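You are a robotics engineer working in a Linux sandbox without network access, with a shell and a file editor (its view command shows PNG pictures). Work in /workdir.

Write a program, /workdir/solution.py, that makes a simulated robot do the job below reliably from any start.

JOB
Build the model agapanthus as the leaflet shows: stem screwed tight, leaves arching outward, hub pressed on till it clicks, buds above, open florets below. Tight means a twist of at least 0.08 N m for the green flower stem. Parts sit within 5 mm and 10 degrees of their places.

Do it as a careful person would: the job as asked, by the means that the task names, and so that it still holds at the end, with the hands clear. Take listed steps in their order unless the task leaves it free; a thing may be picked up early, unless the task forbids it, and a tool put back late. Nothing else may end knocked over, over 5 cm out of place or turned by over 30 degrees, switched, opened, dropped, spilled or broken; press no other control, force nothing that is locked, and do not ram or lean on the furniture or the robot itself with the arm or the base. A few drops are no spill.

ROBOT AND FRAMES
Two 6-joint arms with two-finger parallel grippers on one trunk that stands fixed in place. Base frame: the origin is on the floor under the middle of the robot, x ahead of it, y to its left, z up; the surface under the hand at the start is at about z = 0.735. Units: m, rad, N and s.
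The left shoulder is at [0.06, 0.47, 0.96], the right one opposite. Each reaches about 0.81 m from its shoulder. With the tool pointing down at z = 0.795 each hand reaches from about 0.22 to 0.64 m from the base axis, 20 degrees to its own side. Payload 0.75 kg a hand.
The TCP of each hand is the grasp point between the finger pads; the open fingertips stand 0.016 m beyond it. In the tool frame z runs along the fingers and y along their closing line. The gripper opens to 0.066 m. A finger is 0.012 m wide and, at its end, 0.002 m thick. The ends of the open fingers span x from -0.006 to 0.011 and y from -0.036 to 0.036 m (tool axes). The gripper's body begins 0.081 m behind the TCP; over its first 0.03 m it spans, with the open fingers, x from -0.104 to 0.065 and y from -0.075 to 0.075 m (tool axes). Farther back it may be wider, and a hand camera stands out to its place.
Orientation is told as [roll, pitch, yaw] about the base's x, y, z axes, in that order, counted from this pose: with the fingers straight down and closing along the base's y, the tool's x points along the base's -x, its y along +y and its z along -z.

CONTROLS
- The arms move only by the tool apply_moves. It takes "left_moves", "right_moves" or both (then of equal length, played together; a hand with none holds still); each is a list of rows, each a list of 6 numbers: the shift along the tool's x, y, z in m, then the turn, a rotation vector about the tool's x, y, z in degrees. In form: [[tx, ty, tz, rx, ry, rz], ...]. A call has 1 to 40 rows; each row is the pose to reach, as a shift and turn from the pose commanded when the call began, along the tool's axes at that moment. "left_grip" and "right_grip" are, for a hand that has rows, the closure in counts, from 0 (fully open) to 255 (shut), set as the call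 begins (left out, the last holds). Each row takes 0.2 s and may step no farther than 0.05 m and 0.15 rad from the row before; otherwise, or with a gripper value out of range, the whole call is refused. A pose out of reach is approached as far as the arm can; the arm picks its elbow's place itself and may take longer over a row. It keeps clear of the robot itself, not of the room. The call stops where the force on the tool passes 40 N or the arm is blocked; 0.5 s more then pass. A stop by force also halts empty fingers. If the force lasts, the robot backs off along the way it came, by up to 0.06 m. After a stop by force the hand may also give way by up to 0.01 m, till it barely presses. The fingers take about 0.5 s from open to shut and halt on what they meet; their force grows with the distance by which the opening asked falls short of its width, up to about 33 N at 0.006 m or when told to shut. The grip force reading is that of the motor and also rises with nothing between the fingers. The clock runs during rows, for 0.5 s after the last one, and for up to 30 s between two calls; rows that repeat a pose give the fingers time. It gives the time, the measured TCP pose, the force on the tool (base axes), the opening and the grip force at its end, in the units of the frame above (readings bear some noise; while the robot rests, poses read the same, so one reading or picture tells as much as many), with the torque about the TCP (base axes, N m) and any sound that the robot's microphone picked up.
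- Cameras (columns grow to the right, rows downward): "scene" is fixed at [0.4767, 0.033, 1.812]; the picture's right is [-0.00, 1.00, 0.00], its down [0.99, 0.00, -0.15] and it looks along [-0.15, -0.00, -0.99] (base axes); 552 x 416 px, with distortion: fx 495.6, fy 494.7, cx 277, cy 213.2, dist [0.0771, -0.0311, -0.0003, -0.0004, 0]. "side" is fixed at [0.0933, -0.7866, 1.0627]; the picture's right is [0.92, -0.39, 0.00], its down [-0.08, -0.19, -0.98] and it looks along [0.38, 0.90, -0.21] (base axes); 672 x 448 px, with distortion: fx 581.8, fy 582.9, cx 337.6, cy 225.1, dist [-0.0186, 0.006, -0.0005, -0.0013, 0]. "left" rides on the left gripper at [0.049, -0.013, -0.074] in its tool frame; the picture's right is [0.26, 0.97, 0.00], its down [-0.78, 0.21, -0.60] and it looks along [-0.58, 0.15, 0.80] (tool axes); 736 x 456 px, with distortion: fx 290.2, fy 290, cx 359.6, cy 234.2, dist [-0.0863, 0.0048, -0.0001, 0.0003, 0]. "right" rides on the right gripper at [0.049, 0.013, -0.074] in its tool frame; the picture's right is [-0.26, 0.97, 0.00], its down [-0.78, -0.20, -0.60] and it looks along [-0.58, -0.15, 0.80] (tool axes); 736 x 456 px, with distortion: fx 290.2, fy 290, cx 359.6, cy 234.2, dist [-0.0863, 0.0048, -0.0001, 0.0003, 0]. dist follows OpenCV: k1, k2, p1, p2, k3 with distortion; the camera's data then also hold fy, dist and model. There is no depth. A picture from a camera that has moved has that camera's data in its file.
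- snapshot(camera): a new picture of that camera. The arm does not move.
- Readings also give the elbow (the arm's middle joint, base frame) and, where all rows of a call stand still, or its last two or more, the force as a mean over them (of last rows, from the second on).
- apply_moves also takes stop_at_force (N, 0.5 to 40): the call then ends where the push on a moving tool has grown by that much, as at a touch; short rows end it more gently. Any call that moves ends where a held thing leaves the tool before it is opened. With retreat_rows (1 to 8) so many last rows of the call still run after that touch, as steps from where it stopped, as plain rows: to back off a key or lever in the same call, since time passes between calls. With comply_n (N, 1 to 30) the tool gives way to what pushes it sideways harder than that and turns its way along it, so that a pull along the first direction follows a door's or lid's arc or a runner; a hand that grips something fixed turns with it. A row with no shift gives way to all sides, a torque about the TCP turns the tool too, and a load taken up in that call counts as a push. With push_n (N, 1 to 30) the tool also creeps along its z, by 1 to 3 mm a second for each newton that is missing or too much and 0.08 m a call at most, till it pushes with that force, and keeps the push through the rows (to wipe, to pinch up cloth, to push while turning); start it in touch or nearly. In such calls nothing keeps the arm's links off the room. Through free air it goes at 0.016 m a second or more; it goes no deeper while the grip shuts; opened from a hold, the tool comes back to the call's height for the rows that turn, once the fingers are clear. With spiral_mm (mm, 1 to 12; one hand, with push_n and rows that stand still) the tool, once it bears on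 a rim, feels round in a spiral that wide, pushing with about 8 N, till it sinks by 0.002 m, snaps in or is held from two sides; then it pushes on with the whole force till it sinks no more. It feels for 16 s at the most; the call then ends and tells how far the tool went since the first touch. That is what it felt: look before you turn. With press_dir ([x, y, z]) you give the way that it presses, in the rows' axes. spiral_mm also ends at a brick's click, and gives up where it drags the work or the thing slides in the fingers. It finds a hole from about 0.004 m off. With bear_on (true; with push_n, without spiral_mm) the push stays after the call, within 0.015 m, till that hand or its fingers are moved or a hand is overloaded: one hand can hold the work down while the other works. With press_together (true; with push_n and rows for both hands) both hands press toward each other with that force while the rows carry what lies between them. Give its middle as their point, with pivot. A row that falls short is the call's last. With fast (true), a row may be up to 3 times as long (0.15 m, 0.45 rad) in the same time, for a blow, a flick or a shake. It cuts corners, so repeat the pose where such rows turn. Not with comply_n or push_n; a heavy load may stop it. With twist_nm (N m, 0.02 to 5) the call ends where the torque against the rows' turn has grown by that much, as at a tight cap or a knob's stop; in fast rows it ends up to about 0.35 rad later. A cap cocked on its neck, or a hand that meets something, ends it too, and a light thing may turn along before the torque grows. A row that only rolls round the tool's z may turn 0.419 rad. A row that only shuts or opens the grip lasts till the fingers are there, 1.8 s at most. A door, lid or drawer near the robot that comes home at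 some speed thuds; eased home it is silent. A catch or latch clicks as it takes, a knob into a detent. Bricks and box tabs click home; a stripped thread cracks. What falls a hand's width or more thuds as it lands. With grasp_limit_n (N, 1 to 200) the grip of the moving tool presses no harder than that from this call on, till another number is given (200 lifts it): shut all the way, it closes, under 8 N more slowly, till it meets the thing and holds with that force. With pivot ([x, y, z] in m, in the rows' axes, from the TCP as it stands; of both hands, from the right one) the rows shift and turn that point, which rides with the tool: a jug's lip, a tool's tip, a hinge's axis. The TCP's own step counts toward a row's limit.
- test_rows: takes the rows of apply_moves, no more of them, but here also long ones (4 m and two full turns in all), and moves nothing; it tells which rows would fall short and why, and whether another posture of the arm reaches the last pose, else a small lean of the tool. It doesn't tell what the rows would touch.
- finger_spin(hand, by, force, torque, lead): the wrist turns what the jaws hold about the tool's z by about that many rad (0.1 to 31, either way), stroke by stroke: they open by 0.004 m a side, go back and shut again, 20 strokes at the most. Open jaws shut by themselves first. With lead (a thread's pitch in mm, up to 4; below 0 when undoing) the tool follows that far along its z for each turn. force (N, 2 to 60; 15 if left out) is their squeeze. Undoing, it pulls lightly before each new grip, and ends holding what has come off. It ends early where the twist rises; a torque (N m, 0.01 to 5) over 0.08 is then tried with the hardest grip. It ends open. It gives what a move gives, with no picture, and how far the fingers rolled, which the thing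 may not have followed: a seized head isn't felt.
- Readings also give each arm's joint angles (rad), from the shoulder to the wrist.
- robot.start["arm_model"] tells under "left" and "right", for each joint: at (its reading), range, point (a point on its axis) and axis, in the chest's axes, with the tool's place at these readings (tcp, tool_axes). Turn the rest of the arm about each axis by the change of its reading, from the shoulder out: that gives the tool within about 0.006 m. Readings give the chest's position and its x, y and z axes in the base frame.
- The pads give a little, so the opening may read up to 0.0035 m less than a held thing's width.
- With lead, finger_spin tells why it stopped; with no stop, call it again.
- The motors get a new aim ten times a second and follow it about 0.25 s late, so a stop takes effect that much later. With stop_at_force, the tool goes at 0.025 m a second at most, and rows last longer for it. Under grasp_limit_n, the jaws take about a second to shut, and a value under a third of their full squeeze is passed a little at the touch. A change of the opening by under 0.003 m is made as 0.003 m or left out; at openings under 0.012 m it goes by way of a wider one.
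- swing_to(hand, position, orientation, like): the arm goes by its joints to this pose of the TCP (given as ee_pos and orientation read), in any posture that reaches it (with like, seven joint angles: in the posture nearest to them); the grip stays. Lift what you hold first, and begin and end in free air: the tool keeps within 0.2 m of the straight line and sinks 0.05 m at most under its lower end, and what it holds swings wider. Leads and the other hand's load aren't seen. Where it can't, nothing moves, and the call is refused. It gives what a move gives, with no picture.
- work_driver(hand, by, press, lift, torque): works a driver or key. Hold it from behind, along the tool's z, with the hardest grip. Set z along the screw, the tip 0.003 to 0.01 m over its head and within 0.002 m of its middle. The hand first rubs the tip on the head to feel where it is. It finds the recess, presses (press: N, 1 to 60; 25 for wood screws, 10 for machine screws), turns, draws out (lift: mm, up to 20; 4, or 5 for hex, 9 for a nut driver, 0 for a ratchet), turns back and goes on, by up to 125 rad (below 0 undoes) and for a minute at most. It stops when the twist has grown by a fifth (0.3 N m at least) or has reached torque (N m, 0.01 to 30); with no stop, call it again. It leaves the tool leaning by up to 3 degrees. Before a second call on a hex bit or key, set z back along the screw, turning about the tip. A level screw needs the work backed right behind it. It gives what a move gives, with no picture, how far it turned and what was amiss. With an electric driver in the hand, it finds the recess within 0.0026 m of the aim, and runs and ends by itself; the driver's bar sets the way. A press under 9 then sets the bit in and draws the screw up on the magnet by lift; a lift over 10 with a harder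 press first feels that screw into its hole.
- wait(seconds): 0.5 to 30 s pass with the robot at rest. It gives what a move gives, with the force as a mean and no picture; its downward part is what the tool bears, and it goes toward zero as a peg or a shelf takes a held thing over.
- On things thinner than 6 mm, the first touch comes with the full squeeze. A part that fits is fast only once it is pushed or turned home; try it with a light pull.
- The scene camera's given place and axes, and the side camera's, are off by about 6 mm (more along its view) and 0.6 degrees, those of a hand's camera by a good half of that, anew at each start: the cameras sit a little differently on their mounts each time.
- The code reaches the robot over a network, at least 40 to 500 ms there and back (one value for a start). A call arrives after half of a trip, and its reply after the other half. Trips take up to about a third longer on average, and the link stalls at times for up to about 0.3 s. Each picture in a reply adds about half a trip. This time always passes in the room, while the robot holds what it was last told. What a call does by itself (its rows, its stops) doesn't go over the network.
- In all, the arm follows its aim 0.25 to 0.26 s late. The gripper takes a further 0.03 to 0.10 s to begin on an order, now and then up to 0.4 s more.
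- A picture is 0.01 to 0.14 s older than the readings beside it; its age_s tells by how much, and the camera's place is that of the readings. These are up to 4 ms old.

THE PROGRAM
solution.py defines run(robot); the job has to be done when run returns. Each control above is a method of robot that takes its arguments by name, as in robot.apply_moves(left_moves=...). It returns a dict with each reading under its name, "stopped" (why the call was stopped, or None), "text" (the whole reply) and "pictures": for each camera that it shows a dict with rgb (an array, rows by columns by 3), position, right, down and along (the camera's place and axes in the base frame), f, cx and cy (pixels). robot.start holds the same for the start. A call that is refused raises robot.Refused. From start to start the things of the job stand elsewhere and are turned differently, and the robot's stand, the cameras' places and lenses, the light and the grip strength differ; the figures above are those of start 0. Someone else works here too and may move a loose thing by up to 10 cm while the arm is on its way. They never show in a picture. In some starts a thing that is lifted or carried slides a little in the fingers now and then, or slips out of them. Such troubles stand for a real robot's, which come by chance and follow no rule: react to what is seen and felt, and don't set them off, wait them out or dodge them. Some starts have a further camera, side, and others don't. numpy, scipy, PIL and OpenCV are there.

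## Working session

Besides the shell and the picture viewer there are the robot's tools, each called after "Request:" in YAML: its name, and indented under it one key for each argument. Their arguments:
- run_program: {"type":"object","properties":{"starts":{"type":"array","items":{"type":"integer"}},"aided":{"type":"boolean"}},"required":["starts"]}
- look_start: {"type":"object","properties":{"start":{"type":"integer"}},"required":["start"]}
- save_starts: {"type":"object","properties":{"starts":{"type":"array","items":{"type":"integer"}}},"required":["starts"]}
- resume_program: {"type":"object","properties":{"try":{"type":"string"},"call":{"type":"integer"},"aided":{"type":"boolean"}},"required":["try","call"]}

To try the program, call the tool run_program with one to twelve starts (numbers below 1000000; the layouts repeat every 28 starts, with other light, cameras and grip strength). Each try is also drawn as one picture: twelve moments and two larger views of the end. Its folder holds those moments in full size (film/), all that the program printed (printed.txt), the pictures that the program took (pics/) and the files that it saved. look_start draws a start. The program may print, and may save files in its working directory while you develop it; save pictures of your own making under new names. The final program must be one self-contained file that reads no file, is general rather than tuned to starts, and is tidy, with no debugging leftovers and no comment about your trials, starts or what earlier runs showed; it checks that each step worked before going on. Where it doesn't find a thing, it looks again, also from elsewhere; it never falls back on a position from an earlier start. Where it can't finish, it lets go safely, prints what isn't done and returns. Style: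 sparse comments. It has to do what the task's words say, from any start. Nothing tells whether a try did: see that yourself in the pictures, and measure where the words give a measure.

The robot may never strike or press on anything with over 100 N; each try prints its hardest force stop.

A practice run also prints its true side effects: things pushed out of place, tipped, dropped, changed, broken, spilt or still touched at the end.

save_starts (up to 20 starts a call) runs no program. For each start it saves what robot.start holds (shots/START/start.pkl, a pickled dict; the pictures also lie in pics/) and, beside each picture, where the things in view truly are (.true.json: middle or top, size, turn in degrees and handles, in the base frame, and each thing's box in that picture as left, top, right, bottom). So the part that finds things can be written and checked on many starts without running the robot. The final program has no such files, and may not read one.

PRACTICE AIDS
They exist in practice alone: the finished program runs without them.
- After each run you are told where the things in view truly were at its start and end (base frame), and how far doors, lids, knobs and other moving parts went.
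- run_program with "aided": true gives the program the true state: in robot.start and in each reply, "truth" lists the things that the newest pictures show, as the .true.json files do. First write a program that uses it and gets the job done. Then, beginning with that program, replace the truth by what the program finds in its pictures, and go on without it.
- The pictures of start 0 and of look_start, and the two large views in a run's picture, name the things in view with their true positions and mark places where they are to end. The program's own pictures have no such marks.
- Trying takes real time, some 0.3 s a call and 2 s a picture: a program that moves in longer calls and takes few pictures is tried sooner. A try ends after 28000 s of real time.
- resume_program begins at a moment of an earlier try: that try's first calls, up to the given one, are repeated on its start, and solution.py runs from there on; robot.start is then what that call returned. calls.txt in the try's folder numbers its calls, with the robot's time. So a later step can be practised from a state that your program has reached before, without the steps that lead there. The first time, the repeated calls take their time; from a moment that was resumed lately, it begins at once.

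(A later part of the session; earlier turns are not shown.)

```bash
cd /workdir && cat src/30_views.py src/35_fit.py
```

```text
# ------------------------------------------------- pictures and calibration

class Station:
    """Where a camera stood: its expected pose and the small deviation that pictures have shown."""

    def __init__(self, spread, expected=None, calibration=None, q=None):
        self.spread = np.repeat(spread, 3)
        self.expected, self.calibration, self.q = expected, calibration, q
        self.deviation = np.zeros(6)
        self.refresh()

    def refresh(self):
        if self.calibration is not None:
            self.expected = self.calibration.camera(self.q)
        self.T = nudged(self.expected, self.deviation)

    @property
    def tool(self):
        return self.T @ inv(self.calibration.mount)


def ramp(x, low, high):
    return np.clip((x - low) / (high - low), 0, 1)


def tint(rgb, name):
    """How well colours fit a kind of material, from 0 to 1."""
    r, g, b = (rgb[..., k].astype(np.float32) for k in range(3))
    if name == 'green':
        return ramp((g - r) / (g + 12), 0.03, 0.16) * ramp((g - b) / (g + 12), 0.1, 0.3)
    if name == 'blue':
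        return ramp((b - g) / (b + 12), 0.1, 0.24) * ramp((b - r) / (b + 12), 0.06, 0.2)
    if name == 'wood':
        return ramp((r - b) / (r + 12), 0.22, 0.36) * ramp((r - g) / (r + 12), 0.0, 0.08)
    if name == 'edge':
        return np.tanh(8 * np.hypot(*np.gradient(np.log(r + g + b + 30))))
    high, low = np.maximum(np.maximum(r, g), b), np.minimum(np.minimum(r, g), b)
    grey = ramp((high - low) / (high + 25), 0.36, 0.24)
    return grey * ramp(high, 110, 60) if name == 'black' else grey


class View:
    def __init__(self, picture, name, stations, openings):
        self.name, self.stations, self.openings = name, stations, openings
        self.station = stations[name]
        self.rgb = np.ascontiguousarray(picture['rgb'], np.uint8)
        self.focal = np.array([picture['f'], picture.get('fy', picture['f'])], float)
        self.centre = np.array([picture['cx'], picture['cy']], float)
        self.dist = np.array(picture.get('dist', np.zeros(5)), float)
        self.size = np.array(self.rgb.shape[1::-1])
        self.limit = 1.03 * norm(self.normalised(grid((0, 1), (0, 1)) * self.size), axis=1).max()
        self.maps = {}

    @property
    def T(self):
        return self.station.T

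    def normalised(self, uv):
        K = np.array([[self.focal[0], 0, self.centre[0]], [0, self.focal[1], self.centre[1]], [0, 0, 1]])
        uv = np.asarray(uv, float).reshape(-1, 1, 2)
        return cv2.undistortPointsIter(uv, K, self.dist, None, None, (3, 30, 1e-6))[:, 0]

    def rays(self, uv):
        xy = self.normalised(uv)
        return unit(np.c_[xy, np.ones(len(xy))]) @ self.T[:3, :3].T

    def pixels(self, local):
        xy = local[..., :2] / np.maximum(local[..., 2:], 1e-3)
        r2 = np.minimum((xy * xy).sum(-1, keepdims=True), self.limit ** 2)
        k1, k2, p1, p2, k3 = self.dist
        slant = np.array([p2, p1])
        gain = 1 + r2 * (k1 + r2 * (k2 + r2 * k3)) + 2 * np.clip(xy, -2, 2) @ slant[:, None]
        return (xy * gain + r2 * slant) * self.focal + self.centre

    def project(self, X):
        return self.pixels((X - self.T[:3, 3]) @ self.T[:3, :3])

    def map(self, name):
        if name not in self.maps:
            self.maps[name] = (255 * tint(cv2.GaussianBlur(self.rgb, (3, 3), 0.6), name)).astype(np.uint8)
        return self.maps[name]

    def at(self, image, uv):
        """Values of an image at the pixels uv; 0 outside."""
        ij = np.rint(np.clip(uv, -1, self.size)).astype(int)
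        inside = ((ij >= 0) & (ij < self.size)).all(-1)
        ij *= inside[..., None]
        return image[ij[..., 1], ij[..., 0]] * inside

    def shade(self, clouds, margin=2):
        """A mask of the pixels that the convex hulls of the clouds of points cover."""
        mask = np.zeros(self.rgb.shape[:2], np.uint8)
        for cloud in clouds:
            local = carry(inv(self.T), cloud)
            uv = np.clip(self.pixels(local[local[:, 2] > 0.004]), -5000, 5000)
            if len(uv) > 2:
                cv2.fillConvexPoly(mask, cv2.convexHull(np.rint(uv).astype(np.int32)), 1)
        return cv2.dilate(mask, np.ones((2 * margin + 1,) * 2))

    @cached_property
    def robot(self):
        """The parts of the robot that may be in the way."""
        parts = []
        for hand in HANDS:
            station = self.stations[hand]
            meshes = arm_meshes(hand, station.q + station.calibration.zeros, station.tool, self.openings[hand])
            parts += [(mesh, station, inv(station.T) @ T) for mesh, T in meshes[:2 if hand == self.name else None]]
        return parts

    @cached_property
    def free(self):
        return 1 - self.shade([carry(station.T @ T, mesh.skin) for mesh, station, T in self.robot])


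class Rig:
    """The calibrations of both arms, and how well they are known."""

    def __init__(self, mounts):
        self.arms = {hand: Calibration(hand, mounts[hand]) for hand in HANDS}
        self.mean = np.zeros(36)
        self.certainty = np.diag(np.tile(Calibration.SPREAD, 2) ** -2.0)

    def step(self, stations, H, g, learn):
        """One Gauss-Newton step for normal equations over the stations' twists and further unknowns."""
        n = 6 * len(stations)
        G = np.c_[np.zeros((len(g), 36 * learn)), np.eye(len(g))]
        for k, hand in enumerate(HANDS if learn else ()):
            own = [i for i, s in enumerate(stations) if s.calibration is self.arms[hand]]
            if own:
                for i, slopes in zip(own, self.arms[hand].camera_slopes(np.array([stations[i].q for i in own]))):
                    G[6 * i:6 * i + 6, 18 * k:18 * k + 18] = slopes
        H, g = G.T @ H @ G, G.T @ g
        at = 36 * learn + np.arange(n)
        weights = np.concatenate([s.spread for s in stations]) ** -2.0
        H[at, at] += weights
        g[at] += weights * np.concatenate([s.deviation for s in stations])
        errors = np.concatenate([self.arms[hand].errors for hand in HANDS])
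        if learn:
            H[:36, :36] += self.certainty
            g[:36] += self.certainty @ (errors - self.mean)
        self.covariance = np.linalg.inv(H)
        change = -self.covariance @ g
        if learn:
            for hand, new in zip(HANDS, (errors + change[:36]).reshape(2, 18)):
                self.arms[hand].set(new)
        for station, more in zip(stations, change[at].reshape(-1, 6)):
            station.deviation = station.deviation + more
            station.refresh()
        return G @ change

    def keep(self):
        self.mean = np.concatenate([self.arms[hand].errors for hand in HANDS])
        self.certainty = np.linalg.inv(self.covariance[:36, :36])


class Landmarks:
    """Features matched between pictures of the room; adjusting to them calibrates the arms."""

    def __init__(self, views):
        self.views = views
        sift = cv2.SIFT_create(nfeatures=1500, contrastThreshold=0.015, enable_precise_upscale=True)
        spots, marks = [], []
        for view in views:
            grey = cv2.cvtColor(view.rgb, cv2.COLOR_RGB2GRAY)
            keys, mark = sift.detectAndCompute(grey, cv2.erode(view.free, np.ones((11, 11))))
            small = [i for i, key in enumerate(keys) if key.size < 12]
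            spots.append(view.normalised([keys[i].pt for i in small]) if small else np.zeros((0, 2)))
            marks.append(np.sqrt(mark[small] / mark[small].sum(1, keepdims=True)) if small else np.zeros((0, 128)))
        first = np.cumsum([0] + [len(s) for s in spots])
        self.xy = np.concatenate(spots)
        self.view = np.repeat(np.arange(len(views)), np.diff(first))
        pairs, planar = [np.zeros((0, 2), int)], [np.zeros(0, bool)]
        for i, j in itertools.combinations(range(len(views)), 2):
            if min(len(marks[i]), len(marks[j])) < 10:
                continue
            like = marks[i] @ marks[j].T
            best, top = like.argmax(1), np.partition(like, -2, axis=1)[:, -2:]
            a = np.nonzero((like.argmax(0)[best] == np.arange(len(best))) & (1 - top[:, 1] < 0.7 * (1 - top[:, 0])))[0]
            flat = np.zeros(len(a), bool)
            if len(a) >= 12:
                inliers = cv2.findHomography(spots[i][a], spots[j][best[a]], cv2.RANSAC, 0.004)[1]
                if inliers is not None and inliers.sum() >= 11:
                    flat = inliers[:, 0] > 0
            pairs.append(np.c_[first[i] + a, first[j] + best[a]])
            planar.append(flat)
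        self.pairs, self.planar = np.concatenate(pairs), np.concatenate(planar)

    def tracks(self, pairs, tolerance):
        """Chains matches that fit the present poses; returns their features, point numbers and points."""
        T = np.array([view.T for view in self.views])[self.view]
        eye, ray = T[:, :3, 3], unit(np.einsum('nij,nj->ni', T[:, :3, :3], np.c_[self.xy, np.ones(len(T))]))
        a, b = pairs.T
        a, b = pairs[np.abs(np.sum(np.cross(ray[a], ray[b]) * unit(eye[a] - eye[b]), 1)) < tolerance].T
        label = connected_components(sparse.coo_matrix((np.ones(len(a)), (a, b)), (len(T), len(T))), False)[1]
        seen = np.unique(np.r_[a, b])
        for slack in (8, 3, 1.5, 1.5):
            point = np.unique(label[seen], return_inverse=True)[1]
            across = np.eye(3) - ray[seen, :, None] * ray[seen, None, :]
            A, c = np.zeros((len(seen), 3, 3)) + 1e-9 * np.eye(3), np.zeros((len(seen), 3, 1))
            np.add.at(A, point, across)
            np.add.at(c, point, across @ eye[seen, :, None])
            X = np.linalg.solve(A, c)[..., 0]
            good = (np.linalg.eigvalsh(A)[point, 0] > 0.02) & (np.bincount(point)[point] >= 3)
            good &= angle(X[point] - eye[seen], ray[seen]) < slack * tolerance
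            seen, point = seen[good], point[good]
        kept, point = np.unique(point, return_inverse=True)
        return seen, point, X[kept]

    def adjust(self, rig):
        """Bundle adjustment; returns how many features fit in each view."""
        n, fitting = len(self.views), np.zeros(len(self.views), int)
        stations = [view.station for view in self.views]
        for pairs, tolerance, scales in ((self.pairs[self.planar], 0.3, (40, 20, 10, 5, 3, 2, 1, 1)),
                                         (self.pairs, 0.02, (3, 2, 1, 0.7)), (self.pairs, 0.006, (1, 0.6, 0.5, 0.5))):
            seen, point, X = self.tracks(pairs, tolerance)
            if len(X) < 20:
                break
            view = self.view[seen]
            focal = np.array([v.focal[0] for v in self.views])[view, None]
            for scale in scales:
                T = np.array([s.T for s in stations])[view]
                arm = X[point] - T[:, :3, 3]
                local = np.einsum('nji,nj->ni', T[:, :3, :3], arm)
                depth = np.maximum(local[:, 2:], 0.03)
                miss = (local[:, :2] / depth - self.xy[seen]) * focal
                B = np.concatenate([np.broadcast_to(np.eye(2), (len(T), 2, 2)), -(local[:, :2] / depth)[..., None]], 2)
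                weight = 2.5 / np.hypot(1, norm(miss, axis=1) / scale)[:, None, None]
                B = (focal / depth)[..., None] * B @ flipped(T[:, :3, :3]) * weight
                A, r = np.concatenate([B @ skew(arm), -B], 2), miss[..., None] * weight
                U, V = np.zeros((n, n, 6, 6)), np.zeros((len(X), 3, 3)) + 100 * np.eye(3)
                W, ga, gb = np.zeros((len(X), n, 6, 3)), np.zeros((n, 6, 1)), np.zeros((len(X), 3, 1))
                for total, where, part in ((U, (view, view), flipped(A) @ A), (V, point, flipped(B) @ B),
                                           (W, (point, view), flipped(A) @ B), (ga, view, flipped(A) @ r),
                                           (gb, point, flipped(B) @ r)):
                    np.add.at(total, where, part)
                W, V = W.reshape(len(X), 6 * n, 3), np.linalg.inv(V)
                H = U.transpose(0, 2, 1, 3).reshape(6 * n, 6 * n) - np.tensordot(W @ V, W, ((0, 2), (0, 2)))
                change = rig.step(stations, H, ga.ravel() - (W @ V @ gb).sum(0)[:, 0], True)
                X = X - (V @ (gb + flipped(W) @ change[:, None]))[..., 0]
            fitting = np.bincount(view[norm(miss, axis=1) < 1], minlength=n)
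            self.points = X
        return fitting


# ------------------------------------------------- fitting shapes to edges

def hidden(eye, X, blockers):
    """Which points X lie behind one of the (mesh, pose) pairs as seen from the eye."""
    covered = np.zeros(len(X), bool)
    for mesh, T in blockers:
        rays, origin = (X - eye) @ T[:3, :3], carry(inv(T), eye)
        middle, length = mesh.middle - origin, norm(rays, axis=1)
        nearest = rays * np.clip(rays @ middle / length ** 2, 0, 1)[:, None]
        test = np.nonzero(~covered & (norm(nearest - middle, axis=1) < mesh.radius))[0]
        if not len(test):
            continue
        corners = mesh.triangles - origin
        planes = np.cross(corners, np.roll(corners, -1, 1))
        volume = np.sum(planes[:, 0] * corners[:, 2], 1)
        planes, volume = planes[volume < 0].astype(np.float32), volume[volume < 0].astype(np.float32)
        short = (rays[test] * (1 - 0.001 / length[test, None])).astype(np.float32)
        a, b, c = (short @ planes[:, k].T for k in range(3))
        covered[test] = ((a <= 0) & (b <= 0) & (c <= 0) & (a + b + c < volume)).any(1)
    return covered


class Outline:
    """Samples on the edges of a thing that a view should show, and the edges found across them."""

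    def __init__(self, thing, view, blockers, reach, creases):
        self.thing, self.view = thing, view
        mesh, T = thing.mesh, thing.seen_in(view)
        eye = carry(inv(T), view.T[:3, 3])
        facing = np.sum(mesh.normals * (eye - mesh.ends[:, :1]), 2) > 0
        rim = facing[:, 0] != facing[:, 1]
        edge = np.nonzero(rim | (mesh.sharp & facing[:, 0] & creases))[0]
        length = angle(mesh.ends[edge, 0] - eye, mesh.ends[edge, 1] - eye) * view.focal[0] + 1e-9
        total = np.cumsum(length)
        marks = np.arange(0.5, length.sum(), max(2.5, length.sum() / 700))
        k = np.searchsorted(total, marks)
        edge, share = edge[k], ((total[k] - marks) / length[k])[:, None]
        X = mesh.ends[edge, 0] * share + mesh.ends[edge, 1] * (1 - share)
        along = unit(mesh.ends[edge, 1] - mesh.ends[edge, 0])
        out = unit(np.cross(along, X - eye))
        out *= np.where(np.sum(out * mesh.normals[edge].sum(1), 1) < 0, -1, 1)[:, None]
        uv = view.project(carry(T, X))
        across = unit(view.project(carry(T, X + 1e-4 * along)) - uv)[:, ::-1] * [1, -1]
        across *= np.where(np.sum(across * (view.project(carry(T, X + 1e-4 * out)) - uv), 1) < 0, -1, 1)[:, None]
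        keep = np.nonzero(((uv > 4) & (uv < view.size - 5)).all(1))[0]
        keep = keep[~hidden(view.T[:3, 3], carry(T, (X + 1.5e-4 * out)[keep]), blockers)]
        self.X, self.uv, self.across = X[keep], uv[keep], across[keep]
        self.tones, self.rim = mesh.tones[edge[keep]], rim[edge[keep]]
        beside = self.X + 2.0 * out[keep] * norm(self.X - eye, axis=1, keepdims=True) / view.focal[0]
        self.border = self.rim & ~hidden(view.T[:3, 3], carry(T, eye + 4 * (beside - eye)), [(mesh, T)])
        self.weight = self.offset = self.strength = self.filled = np.zeros(len(keep))
        if len(keep) >= 4:
            self.search(reach)

    def search(self, reach):
        steps = np.arange(-reach - 3, reach + 4)
        line = self.uv[:, None] + steps[:, None] * self.across[:, None]
        aside = 0.8 * self.across[:, None, ::-1] * [1, -1]
        image = self.view.rgb.astype(np.float32)
        colour = sum(cv2.remap(image, (line + k * aside).astype(np.float32), None, cv2.INTER_CUBIC,
                               borderMode=cv2.BORDER_REPLICATE) for k in (-1, 0, 1)) / 3
        change = colour[:, 2:] - colour[:, :-2]
        slope = norm(change, axis=2)
        before, here, after = slope[:, 1:-3], slope[:, 2:-2], slope[:, 3:-1]
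        peak = (here > before) & (here >= after)
        place = steps[3:-3] + np.where(peak, 0.5 * (before - after) / np.minimum(before - 2 * here + after, -1e-6), 0)
        like = np.zeros(colour.shape[:2])
        for tone in set(self.tones):
            like[self.tones == tone] = 1.0 if tone == 'hole' else tint(colour[self.tones == tone], tone)
        inner, outer = np.maximum(like[:, 1:-5], like[:, 2:-4]), np.minimum(like[:, 5:-1], like[:, 6:])
        vivid = (self.border & np.isin(self.tones, ('green', 'blue', 'wood', 'black')))[:, None]
        contrast = here / (0.12 * colour[:, 3:-3].mean(2) + 7)
        score = peak * ramp(contrast, 0.3, 2.0) ** 0.7 * inner * (1 - 0.7 * vivid * outer)
        dark = np.isin(self.tones, ('hole', 'black')) & self.rim
        score[dark] *= change[dark, 2:-2].sum(2) > 0
        shifts = grid(*[np.arange(-reach, reach + 1)] * 2) if reach > 3 else np.zeros((1, 2))
        shifts = shifts[norm(shifts, axis=1) <= reach]
        soft = ndimage.grey_dilation(score, structure=np.array([[-0.3, 0, -0.3]]))
        sure = np.where(self.border | dark, 1.0, 0.4)
        rows = np.arange(len(score))
        votes = sure @ soft[rows[:, None], np.rint(self.across @ shifts.T).astype(int) + reach]
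        common = self.across @ shifts[np.argmax(votes * (1 - 0.15 * norm(shifts, axis=1) / reach))]
        best = np.argmax(score / (1 + ((place - common[:, None]) / (0.8 + 0.25 * reach)) ** 2), 1)
        self.offset, self.strength = place[rows, best], score[rows, best]
        self.weight = self.strength * sure
        self.filled = inner[:, reach]

    def misses(self):
        X = carry(self.thing.seen_in(self.view), self.X)
        return X, np.sum((self.view.project(X) - self.uv) * self.across, 1) - self.offset

    def tally(self):
        """How many samples of the outer contour lie on an edge, and how many there are."""
        counted = self.border | (self.tones == 'hole') & self.rim
        return np.sum(counted & (self.strength > 0.12) & (np.abs(self.misses()[1]) < 1.3)), counted.sum()


def fit(rig, spreads, views, others, reaches=(10, 5, 3, 2), learn=False):
    """Moves things, and slightly the cameras, till their outlines lie on the pictures' edges.

    `spreads` maps each thing to how far it may be from its present pose. Returns each thing's outlines.
    """
    things = list(spreads)
    holders = [thing.holder for thing in things if thing.holder]
    stations = list(dict.fromkeys(view.stations[name] for view in views for name in [view.name] + holders))
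    column = {item: 6 * k + np.arange(6) for k, item in enumerate(stations + things)}
    before = {thing: thing.T for thing in things}
    for reach in reaches:
        outlines = []
        for view in views:
            blockers = [(t.mesh, t.seen_in(view)) for t in dict.fromkeys(things + list(others))]
            blockers += [(mesh, station.T @ T) for mesh, station, T in view.robot]
            outlines += [Outline(thing, view, blockers, reach, reach <= 3) for thing in things]
        for scale in (0.6, 0.35, 0.25):
            H, g = np.zeros((6 * len(column),) * 2), np.zeros(6 * len(column))
            for line in outlines:
                view, thing = line.view, line.thing
                X, miss = line.misses()
                uv = view.project(X)
                pull = np.stack([np.sum((view.project(X + 1e-5 * e) - uv) * line.across, 1) for e in np.eye(3)], 1) / 1e-5

                def about(T, R=np.eye(3)):
                    return np.c_[np.cross(X - T[:3, 3], pull) @ R, pull @ R]

                J, at = [-about(view.T), about(thing.seen_in(view))], [column[view.station], column[thing]]
                if thing.holder:
                    hand = view.stations[thing.holder]
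                    J[1:] = about(thing.seen_in(view), hand.tool[:3, :3]), about(hand.T)
                    at.append(column[hand])
                J, at = np.concatenate(J, 1), np.concatenate(at)
                weight = line.weight / (1 + (miss / (0.2 + scale * reach)) ** 2) ** 1.5
                np.add.at(H, np.ix_(at, at), J.T @ (J * weight[:, None]))
                np.add.at(g, at, J.T @ (miss * weight))
            for thing in things:
                at, weight = column[thing], np.asarray(spreads[thing], float) ** -2
                H[at, at] += weight
                g[at] += weight * twist_to(before[thing], thing.T)
                if thing.kind.round:
                    H[np.ix_(at[:3], at[:3])] += 1e6 * np.outer(thing.T[:3, 2], thing.T[:3, 2])
            change = rig.step(stations, H, g, learn)
            for thing in things:
                thing.T = nudged(thing.T, change[column[thing]])
                thing.doubt = rig.covariance[np.ix_(*[column[thing] + 36 * learn] * 2)]
    return {thing: [line for line in outlines if line.thing is thing] for thing in things}


def agreement(outlines):
    found, expected = np.sum([line.tally() for line in outlines], 0)
    return found / (expected + 6)
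```

```bash
cd /workdir && cat src/37_find.py src/40_plan.py src/45_grips.py
```

```text
# ----------------------------------------------------------- finding things

STANDING = np.array([2e-4, 2e-4, 0.2, 0.01, 0.01, 1e-4])
LOOSE = np.array([0.2, 0.2, 0.2, 0.01, 0.01, 0.005])
CELL = 0.0025
FIELD = np.arange(0.14, 0.86, CELL), np.arange(-0.62, 0.72, CELL)


def fit_mount(rig, view):
    """Ties a hand's camera to the fingertips that it sees."""
    arm, opening = rig.arms[view.name], view.openings[view.name]
    bodies = [finger(*rings, tone=tone, side=side, opening=opening)
              for side in (1, -1) for rings, tone in (((TIP, KNUCKLE), 'black'), (FINGER_ROOT, None))]
    fingers = Thing(Kind('fingers', *bodies), np.eye(4), view.name)
    view.robot = []
    lines = fit(rig, {fingers: np.repeat([0.005, 0.004], 3)}, [view], [], (36, 20, 10, 5, 4, 4))
    if agreement(lines[fingers]) < 0.7:
        return False
    arm.given_mount = inv(fingers.T) @ arm.mount
    arm.set(np.zeros(18))
    at = 18 * HANDS.index(view.name) + np.arange(12, 18)
    at_tips = np.c_[skew(arm.mount[:3, 3]), np.eye(3)] / 0.0004
    rig.certainty[np.ix_(at, at)] += at_tips.T @ at_tips
    return True


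def best_views(views, X, count, blockers=()):
    """The views that show the points X best, from different sides."""
    def worth(view):
        seen = view.at(view.free, view.project(X)) * ~hidden(view.T[:3, 3], X, blockers)
        return seen.mean() ** 2 * view.focal[0] / norm(view.T[:3, 3] - X.mean(0))

    worths, chosen = np.array([worth(view) for view in views]), []
    sides = np.array([view.T[:3, 3] for view in views]) - X.mean(0)
    while len(chosen) < count and worths.max() > 15:
        chosen.append(worths.argmax())
        worths *= np.minimum(angle(sides, sides[chosen[-1]]) / 0.4, 1) ** 0.5
    return [views[k] for k in chosen]


def outposts(thing):
    skin = thing.mesh.skin
    return carry(thing.T, skin[::len(skin) // 40])


def settle(rig, thing, views, known, spread=LOOSE, reaches=(6, 3, 2)):
    """Fits a thing to its best views; returns how well it agrees with them."""
    views = best_views(views, outposts(thing), 4, [(t.mesh, t.T) for t in known if t is not thing and not t.holder])
    return agreement(fit(rig, {thing: spread}, views, known, reaches)[thing]) if views else 0.0


def find_bench(points):
    """The pose of the table with its leaflet, from the landmarks on the leaflet."""
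    x, y, z = points[(points[:, 2] > TABLE + 0.03) & (points[:, 2] < TABLE + 0.3) & (np.abs(points[:, 0] - 0.65) < 0.25)].T
    if len(x) < 30:
        return None
    foot = x - (z - TABLE) * np.tan(LEAN)
    slants = foot - np.linspace(-0.3, 0.3, 31)[:, None] * y
    on = np.abs(slants - np.median(slants, 1, keepdims=True)) < 0.005
    on = on[on.sum(1).argmax()]
    line, middle = np.polyfit(y[on], foot[on], 1), np.percentile(y[on], [1, 99]).mean()
    return Thing(BENCH, pose(axis_rot(2, -np.arctan(line[0])), [np.polyval(line, middle), middle, TABLE]))


def overhead(views, tone, height):
    """The mean of the views' maps of a tone, laid on a level plane."""
    X = grid(*FIELD, (height,)).astype(np.float32)
    total, count = 0, 0.3
    for view in views:
        uv = view.project(X).astype(np.float32).reshape(len(FIELD[0]), -1, 2)
        seen = cv2.remap(view.free, uv, None, cv2.INTER_NEAREST)
        total, count = total + seen * (cv2.remap(view.map(tone), uv, None, cv2.INTER_LINEAR) / 255), count + seen
    return (total / count).astype(np.float32)


def footprint(kind):
    """What the plinth's edges, or a board's wood, look like from above."""
    span = np.arange(-1, 1.001, 1 / np.ceil((kind.mesh.radius + 0.02) / CELL))
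    cells = grid(span, span) * (len(span) - 1) / 2 * CELL
    if kind is PLINTH:
        near, far = np.sort(np.abs(cells), 1).T
        lines = 3.0 * ((np.abs(far - 0.032) < CELL) & (near < 0.009)) + (np.abs(far - 0.05) < CELL / 2)
        blank = (lines == 0) & (far < 0.047) & (far > 0.014)
        pattern = lines / lines.sum() - blank / blank.sum()
    else:
        off = cKDTree(kind.mesh.skin[:, :2]).query(cells)[0]
        pattern = 2.5 * (off < 0.004) - 1.5 * (off < 0.02)
    return pattern.reshape(len(span), -1).astype(np.float32)


def find_stand(rig, kind, views, known):
    """Looks for the plinth, the rack or the board."""
    plan = overhead(views, *(('edge', TABLE + 0.0394) if kind is PLINTH else ('wood', TABLE + 0.018)))
    for stand in known:
        if stand.kind in (BOARD, RACK) and kind is not PLINTH:
            cells = (carry(stand.T, 1.05 * stand.mesh.skin)[:, :2] - [FIELD[0][0], FIELD[1][0]]) / CELL
            cv2.fillConvexPoly(plan, cv2.convexHull(cells[:, ::-1].astype(np.int32)), 0)
    pattern, guesses = footprint(kind), []
    for degrees in range(0, 90 if kind is PLINTH else 180, 4):
        match = cv2.filter2D(plan, -1, ndimage.rotate(pattern, degrees, reshape=False, order=1), borderType=cv2.BORDER_CONSTANT)
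        i, j = np.unravel_index(match.argmax(), match.shape)
        guesses.append((match[i, j], pose(axis_rot(2, np.radians(degrees)), [FIELD[0][i], FIELD[1][j], TABLE])))
    T = max(guesses, key=lambda guess: guess[0])[1]
    things = [Thing(kind, T @ spin(k * np.pi / 2)) for k in range(4 if kind is RACK else 1)]
    scores = [settle(rig, thing, views, known, STANDING, (12, 6, 3)) for thing in things]
    return things[np.argmax(scores)] if max(scores) > 0.5 else None


class Colours:
    """What the views show of green and blue, apart from the things that are known."""

    def __init__(self, views, known):
        self.views, self.known, self.open = views, known, {}
        for view, tone in itertools.product(views, ('green', 'blue')):
            clouds = [carry(thing.seen_in(view), skin) for thing in known
                      for k, (skin, body) in enumerate(zip(thing.mesh.skins, thing.mesh.bodies))
                      if (k > 0 if thing.kind is BENCH else tone in thing.mesh.probes and (body[2] or 'blue') == tone)]
            self.open[view, tone] = view.free & (1 - view.shade(clouds, 1))

    def share(self, tone, X, views, blur=0):
        """For each point, how much of the tone the views show there."""
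        total, count = 0, 0.6
        for view in views:
            uv = view.project(X)
            seen = view.at(self.open[view, tone], uv)
            image = cv2.dilate(view.map(tone), np.ones((2 * blur + 1,) * 2))
            total, count = total + seen * (view.at(image, uv) / 255), count + seen
        return total / count

    def likeness(self, kind, T, views, blur=0):
        shares = [self.share(tone, carry(T, probes), views, blur) for tone, probes in kind.mesh.probes.items()]
        return np.mean([(share ** 2).mean(-1) for share in shares], 0) ** 0.5

    def seeds(self, tone):
        """Points in the room where unexplained patches of a tone meet."""
        points = [np.zeros((0, 3))]
        for view in self.views:
            _, _, stats, centres = cv2.connectedComponentsWithStats((view.map(tone) > 128) & self.open[view, tone])
            large = [k for k in 1 + np.argsort(-stats[1:, 4])[:12] if stats[k, 4] > 12]
            for ray in view.rays(centres[large]) if large else ():
                lengths = (TABLE + np.arange(0.004, 0.3, 0.004) - view.T[2, 3]) / ray[2]
                points.append(view.T[:3, 3] + lengths[lengths > 0.05, None] * ray)
        points = np.concatenate(points)
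        points = points[np.all([(points[:, k] > FIELD[k][0]) & (points[:, k] < FIELD[k][-1]) for k in (0, 1)], 0)]
        share = self.share(tone, points, self.views, 2) - 0.5 * (points[:, 2] - TABLE)
        while len(points) and share.max() > 0.35:
            seed = points[share.argmax()]
            yield seed
            share[norm(points - seed, axis=1) < 0.022] = 0

    def pose_at(self, kind, seed, tone, rng):
        """The pose around a seed in which a part covers most of its colours."""
        around = seed + grid(*[(-0.015, 0, 0.015)] * 2, (0.003,))
        views = best_views(self.views, around, 5, [(t.mesh, t.T) for t in self.known if not t.holder])
        R = np.r_[Rotation.random(700, rng).as_matrix(), rng.choice(kind.rests, 500)[:, :3, :3], np.tile(np.eye(3), (200, 1, 1))]
        R = axis_rot(2, rng.uniform(0, 2 * np.pi, len(R))) @ R
        anchors = rng.choice(kind.mesh.probes[tone], (2, len(R))).mean(0)
        T = pose(R, seed - (R @ anchors[..., None])[..., 0])
        for size, keep in ((1, 60), (0.8, 30), (0.6, 20), (0.4, 10), (0.25, 6), (0.15, 4), (0, 1)) if views else ():
            sunk = np.maximum(TABLE - 0.004 - carry(T, kind.mesh.probes['green'])[..., 2].min(1), 0)
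            T = T[np.argsort(15 * sunk - self.likeness(kind, T, views, int(size > 0.7)))[:keep]]
            change = size * rng.normal(size=(480 // keep, keep, 6)) * np.repeat([0.25, 0.004], 3)
            change[0] = 0
            T = (T @ pose(rot(change[..., :3].reshape(-1, 3)).reshape(-1, keep, 3, 3), change[..., 3:] + kind.centre)
                 @ shift(-kind.centre)).reshape(-1, 4, 4)
        return T[0]


def find_part(rig, kind, views, known, rng):
    """Looks for a part that is not among the known things, wherever and however it lies."""
    colours, tone = Colours(views, known), list(kind.mesh.probes)[-1]
    for seed in itertools.islice(colours.seeds(tone), 5):
        T = colours.pose_at(kind, seed, tone, rng)
        things = [Thing(kind, T)]
        if kind is HUB:
            foot = carry(T, kind.centre) - kind.centre
            things += [Thing(kind, shift(foot) @ spin(np.radians(turn))) for turn in (0, 18, 36, 54)]
        scores = []
        for thing in things:
            scores.append(settle(rig, thing, views, known))
            if scores[-1] > 0.8:
                break
        if max(scores) > 0.6:
            return things[np.argmax(scores)]
    return None


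def find_at(rig, kind, places, views, known):
    """The parts that stand at some of the given places."""
    colours, found = Colours(views, known), []
    for T in places[colours.likeness(kind, places, views, 1) > 0.5]:
        thing = Thing(kind, T)
        if settle(rig, thing, views, known, [0.05, 0.05, 0.05, 0.002, 0.002, 0.001], (4, 2)) > 0.6:
            found.append(thing)
    return found


# ---------------------------------------------------- clearance and routes

STAND = Mesh(block(-100, 195, -620, 620, 760, 840), *[block(-40, 150, y - 85, y + 85, 840, 985) for y in (-470, 470)], grain=0.015)
LEVERS = np.array([0.6, 0.6, 0.45, 0.2, 0.22, 0.12])
HORIZON = 0.03


class Failure(Exception):
    """A step didn't work out."""


def comfort(q, stretch):
    """How far postures are from the arm's limits: positive if usable, 1 if well inside."""
    limits = np.minimum(q - Q_LOW, Q_HIGH - q).min(-1)
    return np.min([(limits - 0.1) / 0.25, (0.595 - stretch) / 0.03, (stretch - 0.22) / 0.05,
                   (q[..., 4] - 0.25) / 0.3, (1.85 - q[..., 4]) / 0.1, np.ones_like(stretch)], 0)


def distance(a, b):
    return norm((a - b) * LEVERS, axis=-1)


class Room:
    """Clouds of points that an arm has to keep clear of."""

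    def __init__(self, clouds, floor=TABLE):
        self.tree = cKDTree(np.concatenate([STAND.skin, *clouds]), 32, balanced_tree=False)
        self.floor = floor

    def gaps(self, centres, radii):
        gaps = np.minimum(centres[..., 2] - self.floor - radii, HORIZON)
        for group in (radii <= 0.016, radii > 0.016):
            if group.any():
                near = self.tree.query(centres[..., group, :], distance_upper_bound=HORIZON + radii[group].max())[0]
                gaps[..., group] = np.minimum(gaps[..., group], near - radii[group])
        return gaps

    def clearance(self, T, balls):
        return self.gaps(carry(T, balls[:, :3]), balls[:, 3]).min(-1)

    def arm_clearance(self, calibration, q, balls):
        tool, elbow, wrist = chain(calibration.hand, q + calibration.zeros)
        forearm = wrist[..., None, :] + np.linspace(0, 0.8, 6)[:, None] * (elbow - wrist)[..., None, :]
        return np.minimum(self.clearance(calibration.base @ tool, balls), self.gaps(forearm, np.full(6, 0.042)).min(-1))


class Route:
    """The search for an arm's way between two postures. The farther from both, the more clearance it keeps."""

    def __init__(self, room, calibration, ends, balls):
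        self.room, self.calibration, self.ends, self.balls = room, calibration, np.array(ends), balls
        self.at_ends, self.tools, self.margin = self.gaps(self.ends), calibration.tool(self.ends), 0.018

    def gaps(self, q):
        return self.room.arm_clearance(self.calibration, q, self.balls)

    @staticmethod
    def leg(a, b):
        return np.linspace(a, b, 2 + int(np.abs((b - a) * LEVERS).sum() / 0.014))[1:]

    def advance(self, a, b):
        """The posture b if the straight way to it is free, else one well before the obstacle."""
        way = self.leg(a, b)
        for first in range(0, len(way), 16):
            q = way[first:first + 16]
            away = norm(self.calibration.tool(q)[:, None, :3, 3] - self.tools[:, :3, 3], axis=2)
            blocked = self.gaps(q) < np.minimum((self.at_ends - 0.003 + 8 * self.margin * away).min(1), self.margin)
            if blocked.any():
                return np.r_[[a], way][int(0.6 * (first + blocked.argmax()))]
        return b

    def beside(self, q, rng):
        """A posture drawn back and up from q, or one anywhere around it."""
        T = shift(rng.random(3) ** 2 * [-0.06, 0, 0.2]) @ self.calibration.tool(q) @ shift(-0.1 * rng.random() * EZ)
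        drawn, stretch = self.calibration.joints(T)
        if stretch > 0.6 or rng.random() < 0.4:
            drawn = q + rng.random() * (0.12 * rng.normal(size=6) / LEVERS - [0, 0.3, 0, 0, 0, 0])
        return np.clip(drawn, [-1, -1.2, 0.5, -3, 0.2, -3], [2, 1.15, 2.6, 3, 1.85, 3])

    def corners(self, rng):
        """Grows ways from both ends till they meet."""
        trees = [[[end]] for end in self.ends]

        def grow(tree, q):
            way = min(tree, key=lambda way: distance(way[-1], q))
            tree.append(way + [self.advance(way[-1], q)])
            return tree[-1][-1]

        for attempt in range(240):
            self.margin = 0.018 if attempt < 80 else 0.008
            own, other = trees[attempt % 2], trees[1 - attempt % 2]
            q = grow(own, self.beside(own[rng.integers(len(own))][-1], rng)) if attempt else own[0][0]
            if grow(other, q) is q:
                return trees[0][-1] + trees[1][-1][-2::-1]
        raise Failure('no free way for the %s arm' % self.calibration.hand)

    def path(self, rng):
        corners, legs = self.corners(rng), []
        while len(corners) > 1:
            far = next((k for k in range(len(corners) - 1, 1, -1) if self.advance(corners[0], corners[k]) is corners[k]), 1)
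            legs.append(self.leg(corners[0], corners[far]))
            corners = corners[far:]
        return np.concatenate(legs)


def viewpoints(calibration, targets, distances, rng, count=1500, lowest=0.15):
    """Postures that show one of the targets in the free part of the hand's picture, and their cameras' poses."""
    height, turn = rng.uniform(lowest, 1, count), rng.uniform(0, 2 * np.pi, count)
    back = np.c_[np.sqrt(1 - height[:, None] ** 2) * np.c_[np.cos(turn), np.sin(turn)], height]
    eye = rng.choice(np.atleast_2d(targets), count) + rng.uniform(*distances, (count, 1)) * back
    sight = np.c_[rng.uniform(-0.3, 0.3, count), rng.uniform(-0.45, -0.25, count), np.ones(count)]
    camera = pose(frame(-back, rng.normal(size=(count, 3))) @ flipped(frame(sight, EX)), eye)
    q, stretch = calibration.joints(camera @ inv(calibration.mount))
    usable = comfort(q, stretch) > 0
    return q[usable], camera[usable]


# ------------------------------------------------------------------- grips

Grip = namedtuple('Grip', 'tool width opening force dislike')


def pinches(at, width, leans, turns=(0,), dislike=0.0, play=10, force=200, within=np.eye(4)):
    """Grips on a point of a part (mm), with the fingers leaning from its axis and turned about it (degrees).

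    A positive lean puts the hand's camera on the side of the part's foot.
    """
    point = within @ shift(np.array(at) / 1000)
    return [Grip(point @ spin(np.radians(turn)) @ spin(np.radians(lean), 1) @ spin(np.pi, 0) @ shift(-PAD),
                 width / 1000, (width + play) / 1000, force, dislike) for lean in leans for turn in turns]


GRIPS = {
    PLINTH: pinches((0, 0, 48), 5.9, (0, 15, 30, 45), range(0, 360, 15)),
    STEM: pinches((0, 0, 120), 13.2, (0,)) + pinches((0, 0, 110), 13.2, (30, 45, 60, 75, 90), dislike=0.5),
    LEAF: (pinches((0, 0, 32), 2.8, (55, 65, 80, 95), (90, 270)) + pinches((2, 0, 46), 18.7, (20, 35, 50, 65), (0,), 0.3, force=4)
           + pinches((5.7, 0, 59), 20, (0, 15, 30, 45), (0, 180), 0.6, force=4) + pinches((17, 0, 76.6), 20, (0, 15, 30), (0, 180), 1.2, force=4)),
    HUB: [grip for tube in FLORET_TUBES for grip in pinches((0, 0, 24), 9.2, (-25, -10, 10, 30), play=8, within=tube)],
    BUD: pinches((0, 0, 32), 4.4, (45, 55, 65, 80, 95)),
    FLORET: pinches((0, 0, 30), 4.5, (55, 65, 80, 95, 110)),
}
COLLAR = pinches((0, 0, 9), 24.8, (45, 55, 65))


class Options:
    """Ways for an arm to visit tool poses: for each grip several, each a short run of poses.

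    Their costs are first guessed from the postures alone, and checked against the room only as needed.
    """

    def __init__(self, arm, room, poses, balls, extra=0.0):
        self.arm, self.room, self.poses, self.balls = arm, room, poses, balls
        self.q, stretch = arm.calibration.joints(poses)
        ease = comfort(self.q, stretch).min(-1)
        usable = (ease > 0) & (np.ptp(self.q, axis=2).max(-1) < 0.9)
        self.costs = np.where(usable, (1 - ease) ** 2 + 0.1 * np.abs(self.q[:, :, 0, 3::2]).sum(-1) + extra, np.inf)
        self.checked = ~usable

    def settled(self, grip):
        """Checks the grip's most promising options; true if the cheapest had been checked before."""
        order = np.argsort(self.costs[grip], kind='stable')
        if self.checked[grip, order[0]]:
            return True
        some = order[~self.checked[grip, order]][:3]
        gaps = self.room.arm_clearance(self.arm.calibration, self.q[grip, some], self.balls(grip)).min(-1)
        self.costs[grip, some] += np.where(gaps > 0, 3 * ramp(gaps, 0.009, 0) ** 2, np.inf)
        self.checked[grip, some] = True
        return False


def cheapest(dislikes, *stages):
    """The cost and number of the grip that suits all stages best, and the option to take at each."""
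    while True:
        totals = dislikes + sum(stage.costs.min(1) for stage in stages)
        grip = totals.argmin()
        if np.isinf(totals[grip]) or all([stage.settled(grip) for stage in stages]):
            return totals[grip], grip, *[stage.costs[grip].argmin() for stage in stages]


def visits(parts, tools, ways, backs):
    """Runs of tool poses for each grip and part pose: drawn back along the fingers, at the part, and shifted along `ways`."""
    at = (parts @ tools[:, None])[:, :, None]
    return np.concatenate([at @ shift(-np.outer(backs, EZ)), at, shift(ways) @ at], 2)


def turned(T, kind):
    """All poses that look the same as the poses T."""
    turns = spin(np.radians(np.arange(0, 360, 10 if kind.round else 360)))
    return (np.reshape(T, (-1, 1, 4, 4)) @ turns).reshape(-1, 4, 4)
```

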